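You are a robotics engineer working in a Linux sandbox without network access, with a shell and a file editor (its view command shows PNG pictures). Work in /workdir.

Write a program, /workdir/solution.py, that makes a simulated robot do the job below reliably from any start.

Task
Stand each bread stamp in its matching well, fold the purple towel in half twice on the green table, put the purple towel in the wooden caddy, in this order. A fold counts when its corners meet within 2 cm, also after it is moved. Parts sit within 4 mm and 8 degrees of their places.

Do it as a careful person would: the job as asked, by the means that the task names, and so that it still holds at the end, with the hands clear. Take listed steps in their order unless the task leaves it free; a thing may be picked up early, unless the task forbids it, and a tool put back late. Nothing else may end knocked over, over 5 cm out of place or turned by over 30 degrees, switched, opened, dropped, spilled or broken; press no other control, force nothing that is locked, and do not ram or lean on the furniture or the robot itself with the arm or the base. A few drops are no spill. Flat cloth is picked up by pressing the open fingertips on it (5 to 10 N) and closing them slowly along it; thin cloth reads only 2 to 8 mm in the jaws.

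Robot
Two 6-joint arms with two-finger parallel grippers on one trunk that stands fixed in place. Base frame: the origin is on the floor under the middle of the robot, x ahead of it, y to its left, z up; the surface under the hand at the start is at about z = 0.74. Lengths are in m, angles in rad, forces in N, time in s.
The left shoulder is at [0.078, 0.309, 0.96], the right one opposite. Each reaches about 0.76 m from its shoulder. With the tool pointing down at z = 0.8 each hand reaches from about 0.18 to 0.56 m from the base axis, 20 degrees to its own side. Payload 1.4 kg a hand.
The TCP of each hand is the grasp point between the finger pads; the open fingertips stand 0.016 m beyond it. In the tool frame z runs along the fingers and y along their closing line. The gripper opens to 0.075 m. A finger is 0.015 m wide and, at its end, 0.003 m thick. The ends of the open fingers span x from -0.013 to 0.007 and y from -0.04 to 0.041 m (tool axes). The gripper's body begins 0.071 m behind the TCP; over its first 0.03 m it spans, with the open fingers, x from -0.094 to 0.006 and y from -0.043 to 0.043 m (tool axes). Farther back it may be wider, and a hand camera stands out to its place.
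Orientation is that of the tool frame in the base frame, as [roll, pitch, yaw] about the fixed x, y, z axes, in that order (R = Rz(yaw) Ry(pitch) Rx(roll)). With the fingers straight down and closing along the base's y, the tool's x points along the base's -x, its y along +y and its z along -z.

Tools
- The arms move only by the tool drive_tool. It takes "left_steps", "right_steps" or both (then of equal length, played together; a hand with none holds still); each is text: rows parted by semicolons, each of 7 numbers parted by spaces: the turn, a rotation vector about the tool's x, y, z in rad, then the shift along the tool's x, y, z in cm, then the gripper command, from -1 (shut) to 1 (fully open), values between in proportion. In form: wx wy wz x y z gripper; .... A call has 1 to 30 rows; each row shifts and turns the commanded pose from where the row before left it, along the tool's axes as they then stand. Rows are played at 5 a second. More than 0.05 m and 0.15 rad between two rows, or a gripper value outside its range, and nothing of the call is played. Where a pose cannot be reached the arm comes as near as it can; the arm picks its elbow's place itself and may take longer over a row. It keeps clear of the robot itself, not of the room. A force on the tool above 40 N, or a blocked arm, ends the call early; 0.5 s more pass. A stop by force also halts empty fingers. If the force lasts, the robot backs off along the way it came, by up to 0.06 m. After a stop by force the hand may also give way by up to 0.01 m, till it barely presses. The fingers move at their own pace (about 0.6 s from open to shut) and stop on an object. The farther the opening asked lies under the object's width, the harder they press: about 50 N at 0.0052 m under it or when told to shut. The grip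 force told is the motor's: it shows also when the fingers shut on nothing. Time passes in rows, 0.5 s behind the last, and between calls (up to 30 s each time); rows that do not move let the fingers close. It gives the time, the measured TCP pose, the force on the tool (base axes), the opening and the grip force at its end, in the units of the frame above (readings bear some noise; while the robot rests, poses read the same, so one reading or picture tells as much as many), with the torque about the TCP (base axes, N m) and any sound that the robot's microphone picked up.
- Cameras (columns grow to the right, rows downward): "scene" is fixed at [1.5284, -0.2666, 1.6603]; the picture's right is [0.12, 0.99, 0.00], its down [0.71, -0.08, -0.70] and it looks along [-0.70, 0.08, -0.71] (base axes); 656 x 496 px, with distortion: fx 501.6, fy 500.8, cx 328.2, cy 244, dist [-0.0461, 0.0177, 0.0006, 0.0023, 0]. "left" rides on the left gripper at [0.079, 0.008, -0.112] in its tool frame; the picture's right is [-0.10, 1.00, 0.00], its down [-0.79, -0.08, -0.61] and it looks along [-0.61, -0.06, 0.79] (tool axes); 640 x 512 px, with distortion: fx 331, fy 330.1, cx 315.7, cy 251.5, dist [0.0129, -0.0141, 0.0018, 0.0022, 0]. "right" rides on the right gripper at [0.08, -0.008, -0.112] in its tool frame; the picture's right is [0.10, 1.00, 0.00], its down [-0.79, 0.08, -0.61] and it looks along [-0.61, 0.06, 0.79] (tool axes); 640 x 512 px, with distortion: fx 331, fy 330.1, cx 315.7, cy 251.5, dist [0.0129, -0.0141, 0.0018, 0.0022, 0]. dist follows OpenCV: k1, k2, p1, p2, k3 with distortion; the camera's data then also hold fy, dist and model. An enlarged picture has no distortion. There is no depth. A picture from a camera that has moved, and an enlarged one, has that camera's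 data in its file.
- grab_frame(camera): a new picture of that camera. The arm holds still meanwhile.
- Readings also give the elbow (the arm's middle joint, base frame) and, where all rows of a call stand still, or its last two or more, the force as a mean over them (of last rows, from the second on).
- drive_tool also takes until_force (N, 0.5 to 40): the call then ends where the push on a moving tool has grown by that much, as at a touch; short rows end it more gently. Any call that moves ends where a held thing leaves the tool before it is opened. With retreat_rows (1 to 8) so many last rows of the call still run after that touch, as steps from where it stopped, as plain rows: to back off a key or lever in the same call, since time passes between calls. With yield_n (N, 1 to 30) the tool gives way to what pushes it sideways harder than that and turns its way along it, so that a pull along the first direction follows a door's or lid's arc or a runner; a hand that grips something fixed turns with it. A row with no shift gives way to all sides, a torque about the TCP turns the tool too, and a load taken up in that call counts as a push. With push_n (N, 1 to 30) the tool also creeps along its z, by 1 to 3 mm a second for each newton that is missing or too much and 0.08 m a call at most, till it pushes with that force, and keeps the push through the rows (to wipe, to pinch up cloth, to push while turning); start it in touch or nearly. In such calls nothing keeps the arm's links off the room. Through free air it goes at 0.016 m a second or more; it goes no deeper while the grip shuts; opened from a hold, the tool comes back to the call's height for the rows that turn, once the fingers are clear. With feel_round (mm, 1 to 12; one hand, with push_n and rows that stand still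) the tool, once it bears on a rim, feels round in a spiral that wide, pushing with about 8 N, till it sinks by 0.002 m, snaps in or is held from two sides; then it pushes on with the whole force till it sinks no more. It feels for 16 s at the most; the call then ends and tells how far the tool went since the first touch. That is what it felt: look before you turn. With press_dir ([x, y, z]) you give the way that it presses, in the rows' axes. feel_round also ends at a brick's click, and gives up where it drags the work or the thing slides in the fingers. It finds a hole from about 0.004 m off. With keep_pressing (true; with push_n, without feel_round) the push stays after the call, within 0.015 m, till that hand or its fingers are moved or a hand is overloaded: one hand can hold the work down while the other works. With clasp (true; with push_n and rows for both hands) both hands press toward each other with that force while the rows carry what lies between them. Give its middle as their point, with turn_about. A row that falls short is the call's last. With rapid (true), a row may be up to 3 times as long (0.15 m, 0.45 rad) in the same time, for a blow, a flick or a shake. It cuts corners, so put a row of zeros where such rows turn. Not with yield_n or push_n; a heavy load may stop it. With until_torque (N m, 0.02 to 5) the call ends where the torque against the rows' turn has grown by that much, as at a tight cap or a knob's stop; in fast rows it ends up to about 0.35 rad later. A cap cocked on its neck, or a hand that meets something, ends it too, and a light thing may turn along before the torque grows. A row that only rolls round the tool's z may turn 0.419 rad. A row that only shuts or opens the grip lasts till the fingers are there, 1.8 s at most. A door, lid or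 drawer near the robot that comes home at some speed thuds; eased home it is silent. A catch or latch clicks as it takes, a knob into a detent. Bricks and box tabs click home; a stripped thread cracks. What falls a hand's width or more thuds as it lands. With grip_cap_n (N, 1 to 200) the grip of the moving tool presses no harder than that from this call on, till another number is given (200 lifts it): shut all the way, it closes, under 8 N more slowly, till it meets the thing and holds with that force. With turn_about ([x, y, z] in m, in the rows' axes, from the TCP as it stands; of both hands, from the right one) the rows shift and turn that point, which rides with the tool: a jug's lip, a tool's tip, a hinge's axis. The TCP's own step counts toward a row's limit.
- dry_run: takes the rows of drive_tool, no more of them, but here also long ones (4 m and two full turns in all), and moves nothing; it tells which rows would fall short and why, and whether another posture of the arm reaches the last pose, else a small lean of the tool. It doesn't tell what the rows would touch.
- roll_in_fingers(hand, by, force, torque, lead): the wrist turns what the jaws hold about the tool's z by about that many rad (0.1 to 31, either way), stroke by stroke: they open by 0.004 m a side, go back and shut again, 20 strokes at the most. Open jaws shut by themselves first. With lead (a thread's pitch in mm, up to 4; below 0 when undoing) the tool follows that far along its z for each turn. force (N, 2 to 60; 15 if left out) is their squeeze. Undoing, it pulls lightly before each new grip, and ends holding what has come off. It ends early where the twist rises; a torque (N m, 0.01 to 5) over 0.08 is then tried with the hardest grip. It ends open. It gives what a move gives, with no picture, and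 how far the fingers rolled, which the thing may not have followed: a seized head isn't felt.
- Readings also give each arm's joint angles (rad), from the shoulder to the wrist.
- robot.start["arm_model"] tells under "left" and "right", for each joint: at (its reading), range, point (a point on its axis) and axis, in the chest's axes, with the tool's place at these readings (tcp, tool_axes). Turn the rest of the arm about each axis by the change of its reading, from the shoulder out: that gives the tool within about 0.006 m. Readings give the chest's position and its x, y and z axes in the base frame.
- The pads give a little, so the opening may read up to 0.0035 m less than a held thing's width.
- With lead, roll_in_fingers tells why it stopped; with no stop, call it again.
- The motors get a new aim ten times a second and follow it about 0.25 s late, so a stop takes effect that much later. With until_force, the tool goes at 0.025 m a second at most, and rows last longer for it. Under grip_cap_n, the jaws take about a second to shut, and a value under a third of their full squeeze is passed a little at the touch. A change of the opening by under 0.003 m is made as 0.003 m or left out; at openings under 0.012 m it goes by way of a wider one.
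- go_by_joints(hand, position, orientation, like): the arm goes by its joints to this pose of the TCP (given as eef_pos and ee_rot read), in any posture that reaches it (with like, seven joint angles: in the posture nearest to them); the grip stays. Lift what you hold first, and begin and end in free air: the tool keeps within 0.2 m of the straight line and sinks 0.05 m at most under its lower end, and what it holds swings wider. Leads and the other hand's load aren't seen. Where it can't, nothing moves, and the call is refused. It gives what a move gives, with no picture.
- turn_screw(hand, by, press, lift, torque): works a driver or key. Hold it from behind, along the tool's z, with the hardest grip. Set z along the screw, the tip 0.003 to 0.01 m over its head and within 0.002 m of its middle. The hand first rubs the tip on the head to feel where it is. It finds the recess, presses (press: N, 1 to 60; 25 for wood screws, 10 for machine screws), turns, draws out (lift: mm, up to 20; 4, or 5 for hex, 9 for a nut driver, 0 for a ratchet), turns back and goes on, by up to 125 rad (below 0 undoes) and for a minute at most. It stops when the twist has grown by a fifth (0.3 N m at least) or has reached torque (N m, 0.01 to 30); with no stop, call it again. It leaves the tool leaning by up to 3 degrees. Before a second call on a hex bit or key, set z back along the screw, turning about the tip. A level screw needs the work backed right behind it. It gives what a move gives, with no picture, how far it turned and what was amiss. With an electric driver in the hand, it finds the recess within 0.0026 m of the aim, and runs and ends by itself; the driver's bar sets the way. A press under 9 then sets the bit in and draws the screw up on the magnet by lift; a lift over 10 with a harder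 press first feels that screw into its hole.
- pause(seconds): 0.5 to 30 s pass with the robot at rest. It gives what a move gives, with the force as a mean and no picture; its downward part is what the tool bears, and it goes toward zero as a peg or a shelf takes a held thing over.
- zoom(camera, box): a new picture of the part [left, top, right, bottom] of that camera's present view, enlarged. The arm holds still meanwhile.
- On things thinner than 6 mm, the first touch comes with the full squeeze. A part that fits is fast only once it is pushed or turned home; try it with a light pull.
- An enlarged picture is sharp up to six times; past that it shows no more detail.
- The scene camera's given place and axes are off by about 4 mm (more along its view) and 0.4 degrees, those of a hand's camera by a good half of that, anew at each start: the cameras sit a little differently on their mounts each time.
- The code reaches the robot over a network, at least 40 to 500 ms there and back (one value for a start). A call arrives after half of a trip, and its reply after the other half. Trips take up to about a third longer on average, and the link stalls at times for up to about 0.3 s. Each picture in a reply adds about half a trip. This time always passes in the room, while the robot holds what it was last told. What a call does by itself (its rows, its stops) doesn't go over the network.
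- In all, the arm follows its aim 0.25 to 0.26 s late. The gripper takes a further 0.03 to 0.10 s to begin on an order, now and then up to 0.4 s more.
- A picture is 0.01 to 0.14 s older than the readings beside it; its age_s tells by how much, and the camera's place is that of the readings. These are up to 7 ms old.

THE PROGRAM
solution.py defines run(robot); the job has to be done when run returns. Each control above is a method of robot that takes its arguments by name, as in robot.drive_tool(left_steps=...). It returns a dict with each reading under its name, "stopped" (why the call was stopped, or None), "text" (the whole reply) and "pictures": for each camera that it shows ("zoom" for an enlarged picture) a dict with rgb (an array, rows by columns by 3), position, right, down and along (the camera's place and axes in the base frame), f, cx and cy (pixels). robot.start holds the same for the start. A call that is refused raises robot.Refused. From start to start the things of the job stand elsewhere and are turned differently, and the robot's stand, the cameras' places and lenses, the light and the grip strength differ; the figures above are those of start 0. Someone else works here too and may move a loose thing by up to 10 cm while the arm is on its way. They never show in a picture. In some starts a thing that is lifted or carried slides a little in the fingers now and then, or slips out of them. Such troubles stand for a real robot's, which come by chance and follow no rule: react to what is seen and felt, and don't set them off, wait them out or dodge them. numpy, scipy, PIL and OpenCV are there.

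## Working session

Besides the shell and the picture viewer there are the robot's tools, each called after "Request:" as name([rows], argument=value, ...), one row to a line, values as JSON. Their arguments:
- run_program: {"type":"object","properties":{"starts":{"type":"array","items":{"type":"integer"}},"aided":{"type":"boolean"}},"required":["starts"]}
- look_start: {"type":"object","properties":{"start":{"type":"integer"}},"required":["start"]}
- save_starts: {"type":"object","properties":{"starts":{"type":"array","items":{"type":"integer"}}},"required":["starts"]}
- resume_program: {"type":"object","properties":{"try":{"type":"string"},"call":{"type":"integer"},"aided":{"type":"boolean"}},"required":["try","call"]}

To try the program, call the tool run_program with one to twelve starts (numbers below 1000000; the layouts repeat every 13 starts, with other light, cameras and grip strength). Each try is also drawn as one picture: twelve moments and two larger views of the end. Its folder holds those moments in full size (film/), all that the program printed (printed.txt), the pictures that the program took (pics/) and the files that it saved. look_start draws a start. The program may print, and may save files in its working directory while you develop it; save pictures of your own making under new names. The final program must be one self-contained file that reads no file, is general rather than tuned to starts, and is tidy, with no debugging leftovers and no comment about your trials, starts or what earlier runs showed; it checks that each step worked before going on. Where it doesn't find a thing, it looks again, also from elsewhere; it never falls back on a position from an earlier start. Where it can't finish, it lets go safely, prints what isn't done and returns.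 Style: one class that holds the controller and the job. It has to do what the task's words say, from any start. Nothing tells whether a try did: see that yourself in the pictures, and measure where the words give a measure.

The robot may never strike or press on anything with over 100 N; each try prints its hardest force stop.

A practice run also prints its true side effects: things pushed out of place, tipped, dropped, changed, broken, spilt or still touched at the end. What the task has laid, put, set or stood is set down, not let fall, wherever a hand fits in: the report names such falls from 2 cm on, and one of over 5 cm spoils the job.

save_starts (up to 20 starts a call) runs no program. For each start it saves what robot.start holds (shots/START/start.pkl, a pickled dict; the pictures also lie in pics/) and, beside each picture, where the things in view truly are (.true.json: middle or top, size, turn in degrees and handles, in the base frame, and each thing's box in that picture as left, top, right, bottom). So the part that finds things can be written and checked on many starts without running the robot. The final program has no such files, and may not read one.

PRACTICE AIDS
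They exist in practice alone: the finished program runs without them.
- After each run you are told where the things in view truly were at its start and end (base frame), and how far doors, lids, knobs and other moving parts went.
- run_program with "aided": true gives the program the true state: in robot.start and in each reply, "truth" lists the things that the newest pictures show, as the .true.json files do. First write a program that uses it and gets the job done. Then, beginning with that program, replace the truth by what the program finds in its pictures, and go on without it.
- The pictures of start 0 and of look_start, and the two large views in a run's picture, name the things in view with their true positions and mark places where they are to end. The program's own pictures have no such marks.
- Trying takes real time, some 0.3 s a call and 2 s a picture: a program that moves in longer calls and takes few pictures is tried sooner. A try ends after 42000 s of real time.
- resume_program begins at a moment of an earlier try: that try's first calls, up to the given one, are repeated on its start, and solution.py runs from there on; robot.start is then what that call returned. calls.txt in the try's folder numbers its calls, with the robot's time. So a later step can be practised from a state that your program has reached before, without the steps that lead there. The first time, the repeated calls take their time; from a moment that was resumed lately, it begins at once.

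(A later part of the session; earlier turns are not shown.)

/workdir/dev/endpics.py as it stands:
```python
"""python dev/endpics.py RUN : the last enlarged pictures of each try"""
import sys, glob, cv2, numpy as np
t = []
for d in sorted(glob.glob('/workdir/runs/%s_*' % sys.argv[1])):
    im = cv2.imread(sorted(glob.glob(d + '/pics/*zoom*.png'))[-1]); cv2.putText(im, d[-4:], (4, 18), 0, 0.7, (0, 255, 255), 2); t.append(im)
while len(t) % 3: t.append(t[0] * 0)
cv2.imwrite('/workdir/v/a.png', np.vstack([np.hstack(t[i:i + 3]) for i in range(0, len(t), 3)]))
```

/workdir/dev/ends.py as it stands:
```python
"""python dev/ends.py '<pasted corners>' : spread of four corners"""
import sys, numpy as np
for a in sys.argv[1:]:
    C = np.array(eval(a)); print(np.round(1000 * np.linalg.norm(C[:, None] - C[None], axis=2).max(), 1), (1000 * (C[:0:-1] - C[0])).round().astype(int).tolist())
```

View /workdir/v/b.png

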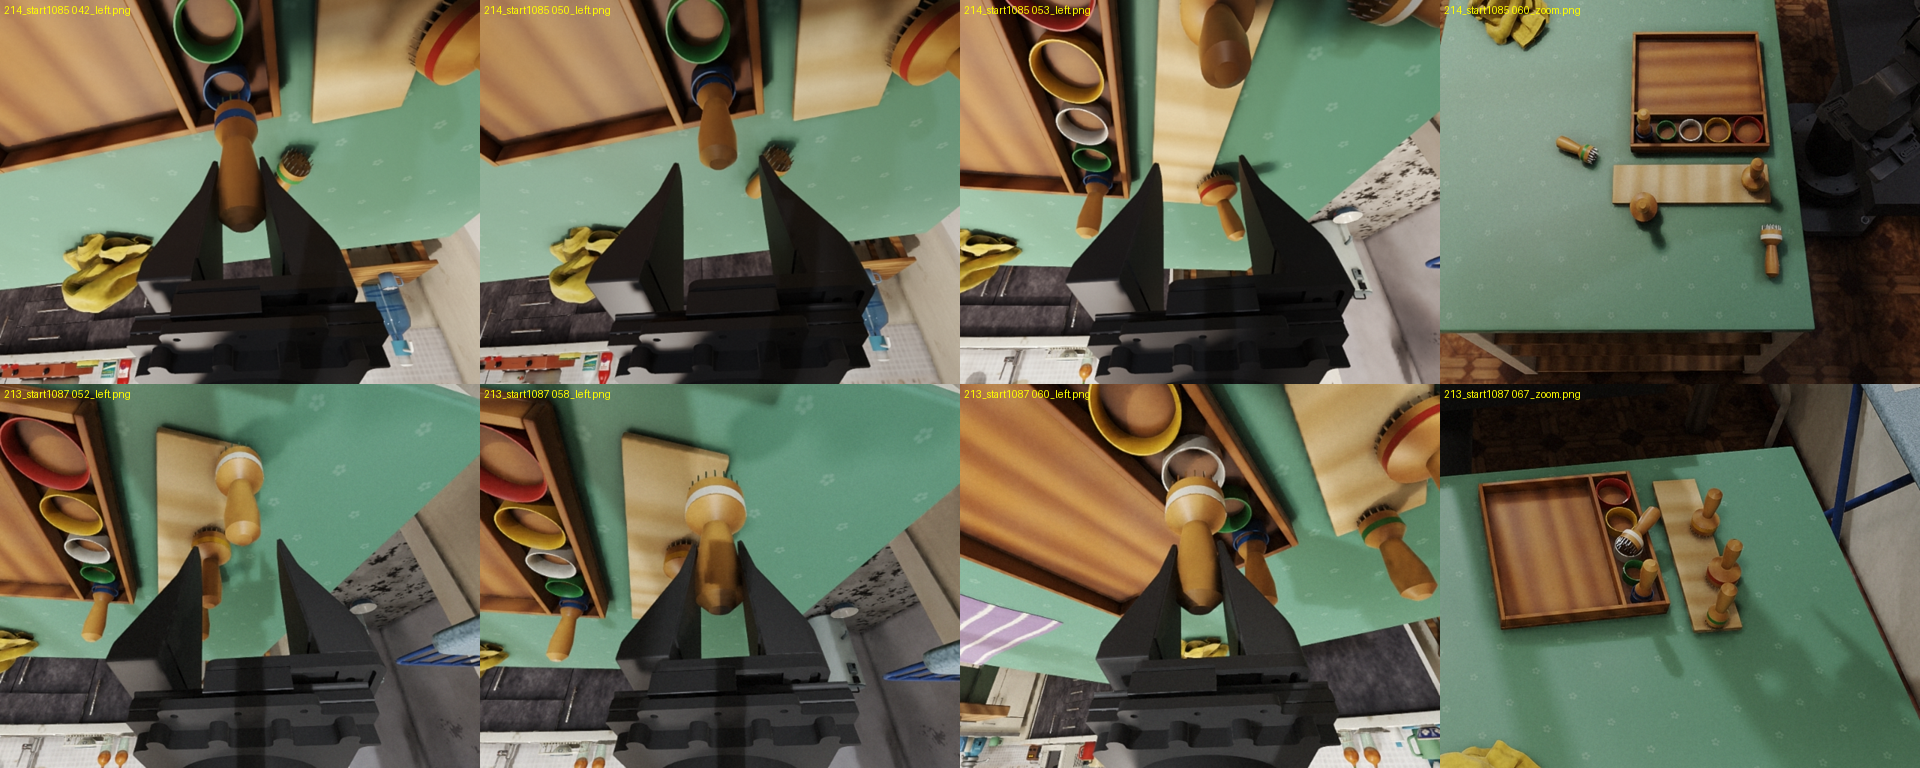

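Request:
run_program(starts=[1091,1092,1094,1095,1099,1100])

```text
start 1091: the program ran to its end; ended at 441 s after 233 calls; force stops 0; side effects: none; picture: runs/215_start1091/film.png
truly, at the start (base frame, m): wooden caddy middle [0.47, 0.14, 0.755], turned 90.0 degrees; smallest bread stamp middle [0.495, 0.346, 0.796], turned 87.0 degrees; small bread stamp middle [0.657, 0.445, 0.755], turned -15.0 degrees; medium bread stamp middle [0.348, 0.49, 0.757], turned 4.0 degrees; large bread stamp middle [0.435, 0.384, 0.796], turned 110.0 degrees; largest bread stamp middle [0.57, 0.37, 0.796], turned 2.0 degrees; purple towel middle [0.466, -0.408, 0.737], its own corners [[0.58, -0.149, 0.741], [0.269, -0.211, 0.742], [0.357, -0.593, 0.663], [0.666, -0.597, 0.728]], 94% lying open; green table top [0.67, 0.02, 0.74], turned 90.0 degrees; wooden caddy top [0.47, 0.104, 0.748], turned 90.0 degrees; stamp board middle [0.498, 0.346, 0.745], turned 87.0 degrees
truly, at the end (base frame, m): wooden caddy middle [0.47, 0.14, 0.755], turned 90.0 degrees; smallest bread stamp middle [0.587, 0.241, 0.794], turned 87.0 degrees; small bread stamp middle [0.54, 0.241, 0.794], turned -82.0 degrees; medium bread stamp middle [0.488, 0.24, 0.794], turned 130.0 degrees; large bread stamp middle [0.431, 0.24, 0.794], turned 70.0 degrees; largest bread stamp middle [0.367, 0.242, 0.794], turned 32.0 degrees; purple towel middle [0.459, 0.11, 0.752], its own corners [[0.351, 0.036, 0.749], [0.35, 0.028, 0.751], [0.352, 0.035, 0.752], [0.357, 0.028, 0.754]], 27% lying open; green table top [0.67, 0.02, 0.74], turned 90.0 degrees; wooden caddy top [0.47, 0.104, 0.748], turned 90.0 degrees; stamp board middle [0.499, 0.346, 0.745], turned 87.0 degrees
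truly, parts that move: iron heat dial turns from 0 (shut) to 270 (open) degrees: 0 at the start, 0 to 0 on the way, 0 at the end; noodle machine crank turns from 0 (shut) to 360 (open) degrees: -0 at the start, -0 to -0 on the way, -0 at the end
Looking again: a hand was stopped: stopped in row 2 (left hand): the held thing left the tool; the commanded pose is now the measured one.
Looking again: the small stamp sits badly in the hand.
Done.

start 1092: the program ran to its end; ended at 400 s after 188 calls; force stops 0; side effects: none; picture: runs/215_start1092/film.png
truly, at the start (base frame, m): wooden caddy middle [0.476, 0.097, 0.755], turned 89.0 degrees; smallest bread stamp middle [0.487, 0.3, 0.796], turned 90.0 degrees; small bread stamp middle [0.647, 0.314, 0.796], turned 8.0 degrees; medium bread stamp middle [0.314, 0.441, 0.757], turned -160.0 degrees; large bread stamp middle [0.426, 0.3, 0.796], turned 90.0 degrees; largest bread stamp middle [0.559, 0.333, 0.796], turned -11.0 degrees; purple towel middle [0.459, -0.414, 0.74], its own corners [[0.664, -0.215, 0.741], [0.353, -0.155, 0.742], [0.262, -0.606, 0.741], [0.573, -0.655, 0.715]], 100% lying open; green table top [0.67, -0.03, 0.74], turned 90.0 degrees; wooden caddy top [0.476, 0.061, 0.748], turned 89.0 degrees; stamp board middle [0.49, 0.3, 0.745], turned 90.0 degrees
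truly, at the end (base frame, m): wooden caddy middle [0.476, 0.097, 0.755], turned 89.0 degrees; smallest bread stamp middle [0.594, 0.196, 0.794], turned 28.0 degrees; small bread stamp middle [0.547, 0.196, 0.794], turned 28.0 degrees; medium bread stamp middle [0.497, 0.197, 0.794], turned -45.0 degrees; large bread stamp middle [0.44, 0.198, 0.794], turned 60.0 degrees; largest bread stamp middle [0.375, 0.199, 0.794], turned -81.0 degrees; purple towel middle [0.462, 0.066, 0.752], its own corners [[0.362, -0.013, 0.749], [0.361, -0.02, 0.751], [0.35, -0.011, 0.751], [0.354, -0.014, 0.754]], 27% lying open; green table top [0.67, -0.03, 0.74], turned 90.0 degrees; wooden caddy top [0.476, 0.061, 0.748], turned 89.0 degrees; stamp board middle [0.49, 0.3, 0.745], turned 90.0 degrees
truly, parts that move: iron heat dial turns from 0 (shut) to 270 (open) degrees: 0 at the start, 0 to 0 on the way, 0 at the end; noodle machine crank turns from 0 (shut) to 360 (open) degrees: -0 at the start, -0 to -0 on the way, -0 at the end
Done.

start 1094: the program ran to its end; ended at 389 s after 200 calls; force stops 0; side effects: none; picture: runs/215_start1094/film.png
truly, at the start (base frame, m): wooden caddy middle [0.47, 0.19, 0.755], turned 90.0 degrees; smallest bread stamp middle [0.493, 0.374, 0.796], turned -91.0 degrees; small bread stamp middle [0.628, 0.4, 0.796], turned 91.0 degrees; medium bread stamp middle [0.335, 0.413, 0.796], turned -56.0 degrees; large bread stamp middle [0.475, 0.545, 0.759], turned 2.0 degrees; largest bread stamp middle [0.557, 0.398, 0.796], turned 91.0 degrees; purple towel middle [0.407, -0.353, 0.736], its own corners [[0.596, -0.141, 0.741], [0.281, -0.103, 0.742], [0.254, -0.528, 0.69], [0.537, -0.535, 0.675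]], 93% lying open; green table top [0.67, 0.07, 0.74], turned 90.0 degrees; wooden caddy top [0.47, 0.154, 0.748], turned 90.0 degrees; stamp board middle [0.493, 0.397, 0.745], turned 91.0 degrees
truly, at the end (base frame, m): wooden caddy middle [0.47, 0.19, 0.755], turned 90.0 degrees; smallest bread stamp middle [0.587, 0.291, 0.794], turned -81.0 degrees; small bread stamp middle [0.539, 0.291, 0.794], turned 43.0 degrees; medium bread stamp middle [0.488, 0.291, 0.794], turned -56.0 degrees; large bread stamp middle [0.432, 0.291, 0.794], turned -144.0 degrees; largest bread stamp middle [0.367, 0.29, 0.794], turned 32.0 degrees; purple towel middle [0.457, 0.158, 0.752], its own corners [[0.353, 0.077, 0.749], [0.358, 0.07, 0.752], [0.351, 0.079, 0.753], [0.356, 0.074, 0.755]], 26% lying open; green table top [0.67, 0.07, 0.74], turned 90.0 degrees; wooden caddy top [0.47, 0.154, 0.748], turned 90.0 degrees; stamp board middle [0.493, 0.397, 0.745], turned 91.0 degrees
truly, parts that move: noodle machine crank turns from 0 (shut) to 360 (open) degrees: -0 at the start, -0 to -0 on the way, -0 at the end
Done.

start 1095: the program ran to its end; ended at 359 s after 191 calls; force stops 0; side effects: none; picture: runs/215_start1095/film.png
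truly, at the start (base frame, m): wooden caddy middle [0.52, 0.24, 0.755], turned 90.0 degrees; smallest bread stamp middle [0.529, 0.481, 0.796], turned -83.0 degrees; small bread stamp middle [0.684, 0.419, 0.796], turned -176.0 degrees; medium bread stamp middle [0.406, 0.456, 0.796], turned 90.0 degrees; large bread stamp middle [0.476, 0.455, 0.796], turned 90.0 degrees; largest bread stamp middle [0.604, 0.455, 0.796], turned 90.0 degrees; purple towel middle [0.464, -0.297, 0.737], its own corners [[0.656, -0.088, 0.741], [0.342, -0.045, 0.742], [0.288, -0.501, 0.713], [0.589, -0.495, 0.679]], 95% lying open; green table top [0.72, 0.12, 0.74], turned 90.0 degrees; wooden caddy top [0.52, 0.204, 0.748], turned 90.0 degrees; stamp board middle [0.54, 0.455, 0.745], turned 90.0 degrees
truly, at the end (base frame, m): wooden caddy middle [0.52, 0.24, 0.755], turned 90.0 degrees; smallest bread stamp middle [0.636, 0.341, 0.794], turned -74.0 degrees; small bread stamp middle [0.59, 0.341, 0.794], turned -176.0 degrees; medium bread stamp middle [0.538, 0.341, 0.794], turned 80.0 degrees; large bread stamp middle [0.482, 0.341, 0.794], turned 50.0 degrees; largest bread stamp middle [0.416, 0.341, 0.794], turned 20.0 degrees; purple towel middle [0.519, 0.199, 0.752], its own corners [[0.412, 0.121, 0.749], [0.41, 0.117, 0.751], [0.41, 0.127, 0.752], [0.413, 0.122, 0.755]], 27% lying open; green table top [0.72, 0.12, 0.74], turned 90.0 degrees; wooden caddy top [0.52, 0.204, 0.748], turned 90.0 degrees; stamp board middle [0.54, 0.455, 0.745], turned 90.0 degrees
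truly, parts that move: noodle machine crank turns from 0 (shut) to 360 (open) degrees: -0 at the start, -0 to -0 on the way, -0 at the end
Done.

start 1099: the program ran to its end; ended at 432 s after 227 calls; force stops 0; side effects: none; picture: runs/215_start1099/film.png
truly, at the start (base frame, m): wooden caddy middle [0.471, 0.2, 0.755], turned 89.0 degrees; smallest bread stamp middle [0.487, 0.4, 0.796], turned 90.0 degrees; small bread stamp middle [0.663, 0.519, 0.755], turned -4.0 degrees; medium bread stamp middle [0.356, 0.4, 0.796], turned 90.0 degrees; large bread stamp middle [0.426, 0.4, 0.796], turned 90.0 degrees; largest bread stamp middle [0.554, 0.4, 0.796], turned 90.0 degrees; purple towel middle [0.444, -0.341, 0.739], its own corners [[0.546, -0.075, 0.741], [0.242, -0.15, 0.726], [0.344, -0.547, 0.679], [0.652, -0.525, 0.741]], 98% lying open; green table top [0.67, 0.07, 0.74], turned 90.0 degrees; wooden caddy top [0.47, 0.164, 0.748], turned 89.0 degrees; stamp board middle [0.49, 0.4, 0.745], turned 90.0 degrees
truly, at the end (base frame, m): wooden caddy middle [0.471, 0.2, 0.755], turned 89.0 degrees; smallest bread stamp middle [0.588, 0.299, 0.794], turned 100.0 degrees; small bread stamp middle [0.542, 0.3, 0.794], turned -164.0 degrees; medium bread stamp middle [0.491, 0.3, 0.794], turned 80.0 degrees; large bread stamp middle [0.433, 0.301, 0.794], turned 68.0 degrees; largest bread stamp middle [0.369, 0.302, 0.794], turned 50.0 degrees; purple towel middle [0.469, 0.159, 0.753], its own corners [[0.361, 0.087, 0.749], [0.363, 0.078, 0.751], [0.357, 0.084, 0.751], [0.361, 0.085, 0.754]], 26% lying open; green table top [0.67, 0.07, 0.74], turned 90.0 degrees; wooden caddy top [0.47, 0.164, 0.748], turned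 89.0 degrees; stamp board middle [0.49, 0.4, 0.745], turned 90.0 degrees
truly, parts that move: iron heat dial turns from 0 (shut) to 270 (open) degrees: 0 at the start, 0 to 0 on the way, 0 at the end; noodle machine crank turns from 0 (shut) to 360 (open) degrees: -0 at the start, -0 to -0 on the way, -0 at the end
Looking again: the small stamp did not stay as it was set.
Done.

start 1100: the program ran to its end; ended at 441 s after 191 calls; force stops 0; side effects: none; picture: runs/215_start1100/film.png
truly, at the start (base frame, m): wooden caddy middle [0.47, 0.19, 0.755], turned 90.0 degrees; smallest bread stamp middle [0.512, 0.375, 0.796], turned 83.0 degrees; small bread stamp middle [0.646, 0.4, 0.796], turned 55.0 degrees; medium bread stamp middle [0.35, 0.445, 0.796], turned -168.0 degrees; large bread stamp middle [0.456, 0.434, 0.796], turned 77.0 degrees; largest bread stamp middle [0.564, 0.435, 0.796], turned 93.0 degrees; purple towel middle [0.441, -0.336, 0.739], its own corners [[0.599, -0.099, 0.741], [0.282, -0.105, 0.742], [0.288, -0.545, 0.711], [0.604, -0.549, 0.717]], 99% lying open; green table top [0.67, 0.07, 0.74], turned 90.0 degrees; wooden caddy top [0.47, 0.154, 0.748], turned 90.0 degrees; stamp board middle [0.498, 0.409, 0.745], turned 88.0 degrees
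truly, at the end (base frame, m): wooden caddy middle [0.47, 0.19, 0.755], turned 90.0 degrees; smallest bread stamp middle [0.586, 0.29, 0.794], turned 53.0 degrees; small bread stamp middle [0.54, 0.292, 0.794], turned 65.0 degrees; medium bread stamp middle [0.489, 0.29, 0.794], turned 142.0 degrees; large bread stamp middle [0.431, 0.29, 0.794], turned 48.0 degrees; largest bread stamp middle [0.367, 0.291, 0.794], turned 132.0 degrees; purple towel middle [0.471, 0.154, 0.752], its own corners [[0.368, 0.078, 0.749], [0.367, 0.071, 0.751], [0.36, 0.081, 0.752], [0.362, 0.075, 0.753]], 27% lying open; green table top [0.67, 0.07, 0.74], turned 90.0 degrees; wooden caddy top [0.47, 0.154, 0.748], turned 90.0 degrees; stamp board middle [0.498, 0.409, 0.745], turned 88.0 degrees
truly, parts that move: noodle machine crank turns from 0 (shut) to 360 (open) degrees: -0 at the start, -0 to -0 on the way, -0 at the end
Done.
```

```bash
cd /workdir; cmp solution.py old/release_0210.py && echo same
python dev/ends.py '[[0.351, 0.036, 0.749], [0.35, 0.028, 0.751], [0.352, 0.035, 0.752], [0.357, 0.028, 0.754]]' '[[0.362, -0.013, 0.749], [0.361, -0.02, 0.751], [0.35, -0.011, 0.751], [0.354, -0.014, 0.754]]' '[[0.353, 0.077, 0.749], [0.358, 0.07, 0.752], [0.351, 0.079, 0.753], [0.356, 0.074, 0.755]]' '[[0.412, 0.121, 0.749], [0.41, 0.117, 0.751], [0.41, 0.127, 0.752], [0.413, 0.122, 0.755]]' '[[0.361, 0.087, 0.749], [0.363, 0.078, 0.751], [0.357, 0.084, 0.751], [0.361, 0.085, 0.754]]' '[[0.368, 0.078, 0.749], [0.367, 0.071, 0.751], [0.36, 0.081, 0.752], [0.362, 0.075, 0.753]]'
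python dev/endpics.py 215; grep -nE "open\(|imwrite|np\.load|pickle|\.save|truth" solution.py; grep -c "^class " solution.py; grep "^class " solution.py
```

```text
same
11.2 [[6, -8, 5], [1, -1, 3], [-1, -8, 2]]
14.2 [[-8, -1, 5], [-12, 2, 2], [-1, -7, 2]]
11.4 [[3, -3, 6], [-2, 2, 4], [5, -7, 3]]
10.0 [[1, 1, 6], [-2, 6, 3], [-2, -4, 2]]
9.4 [[0, -2, 5], [-4, -3, 2], [2, -9, 2]]
12.2 [[-6, -3, 4], [-8, 3, 3], [-1, -7, 2]]
2
class Trouble(Exception):
class Job:
```

View /workdir/v/a.png

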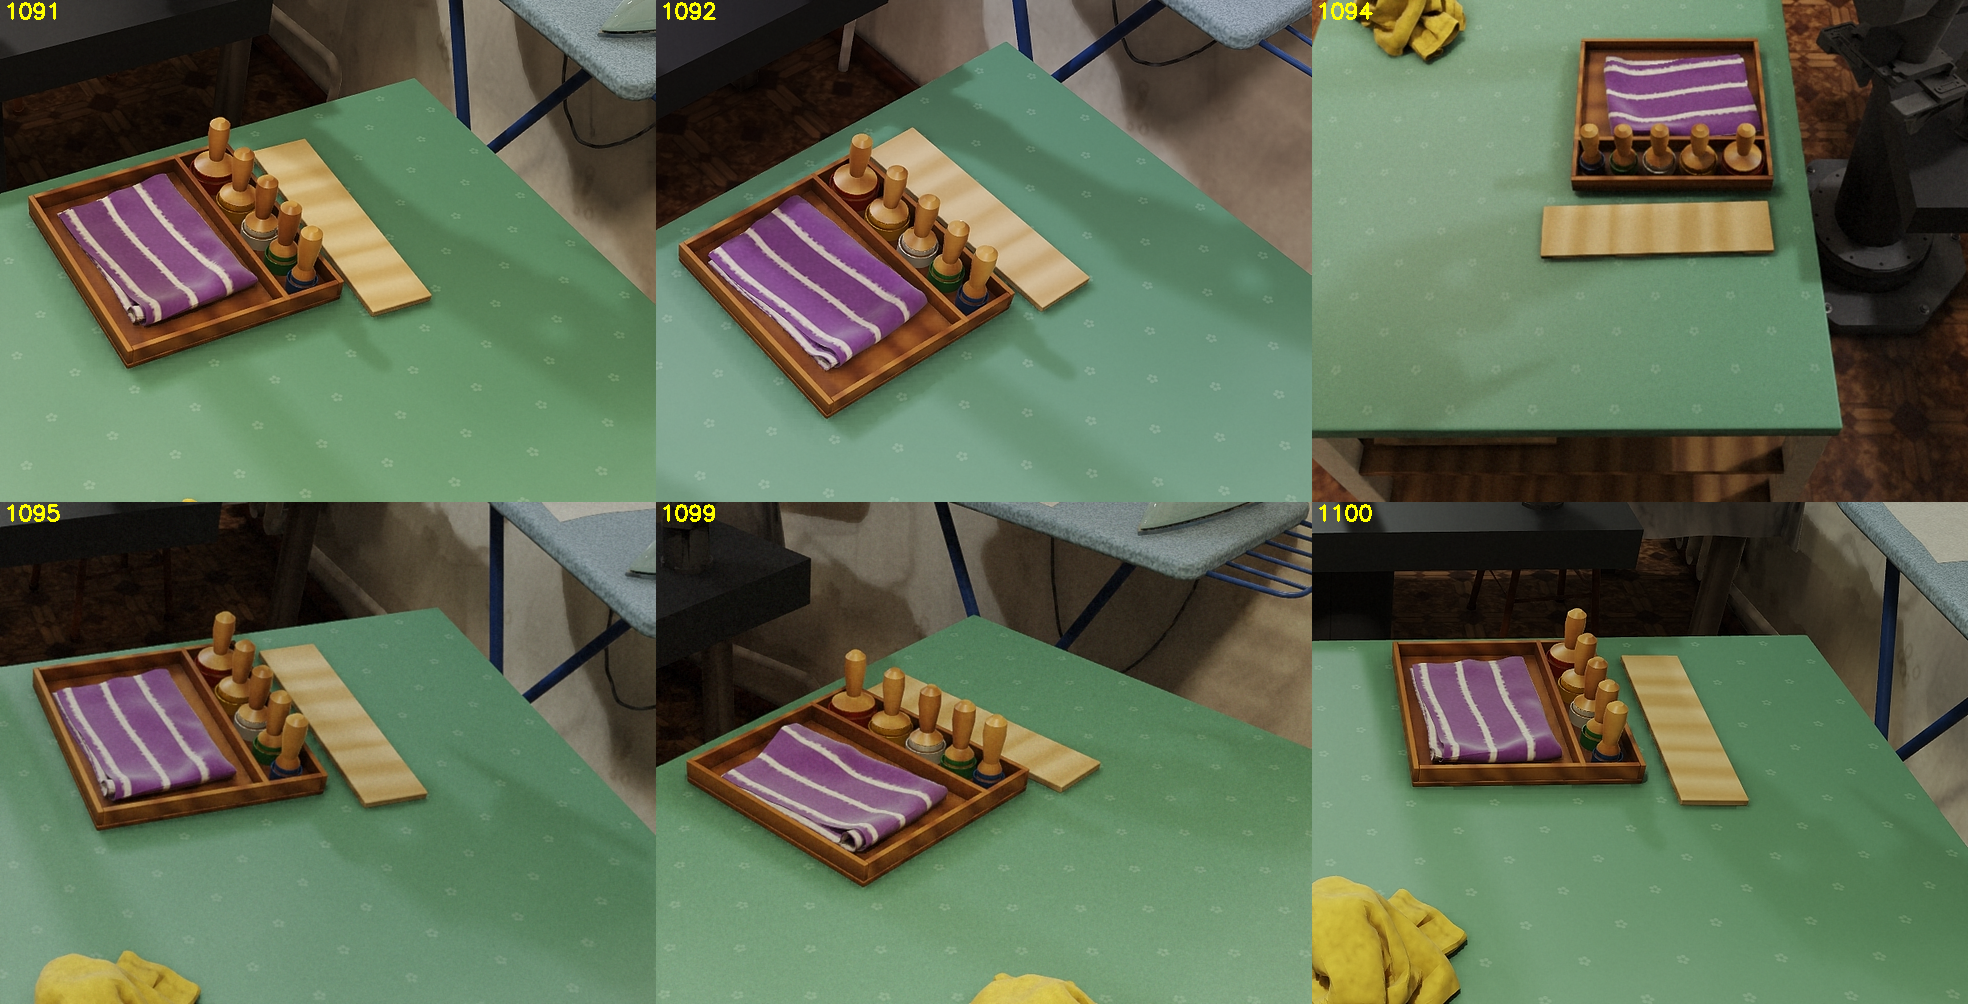

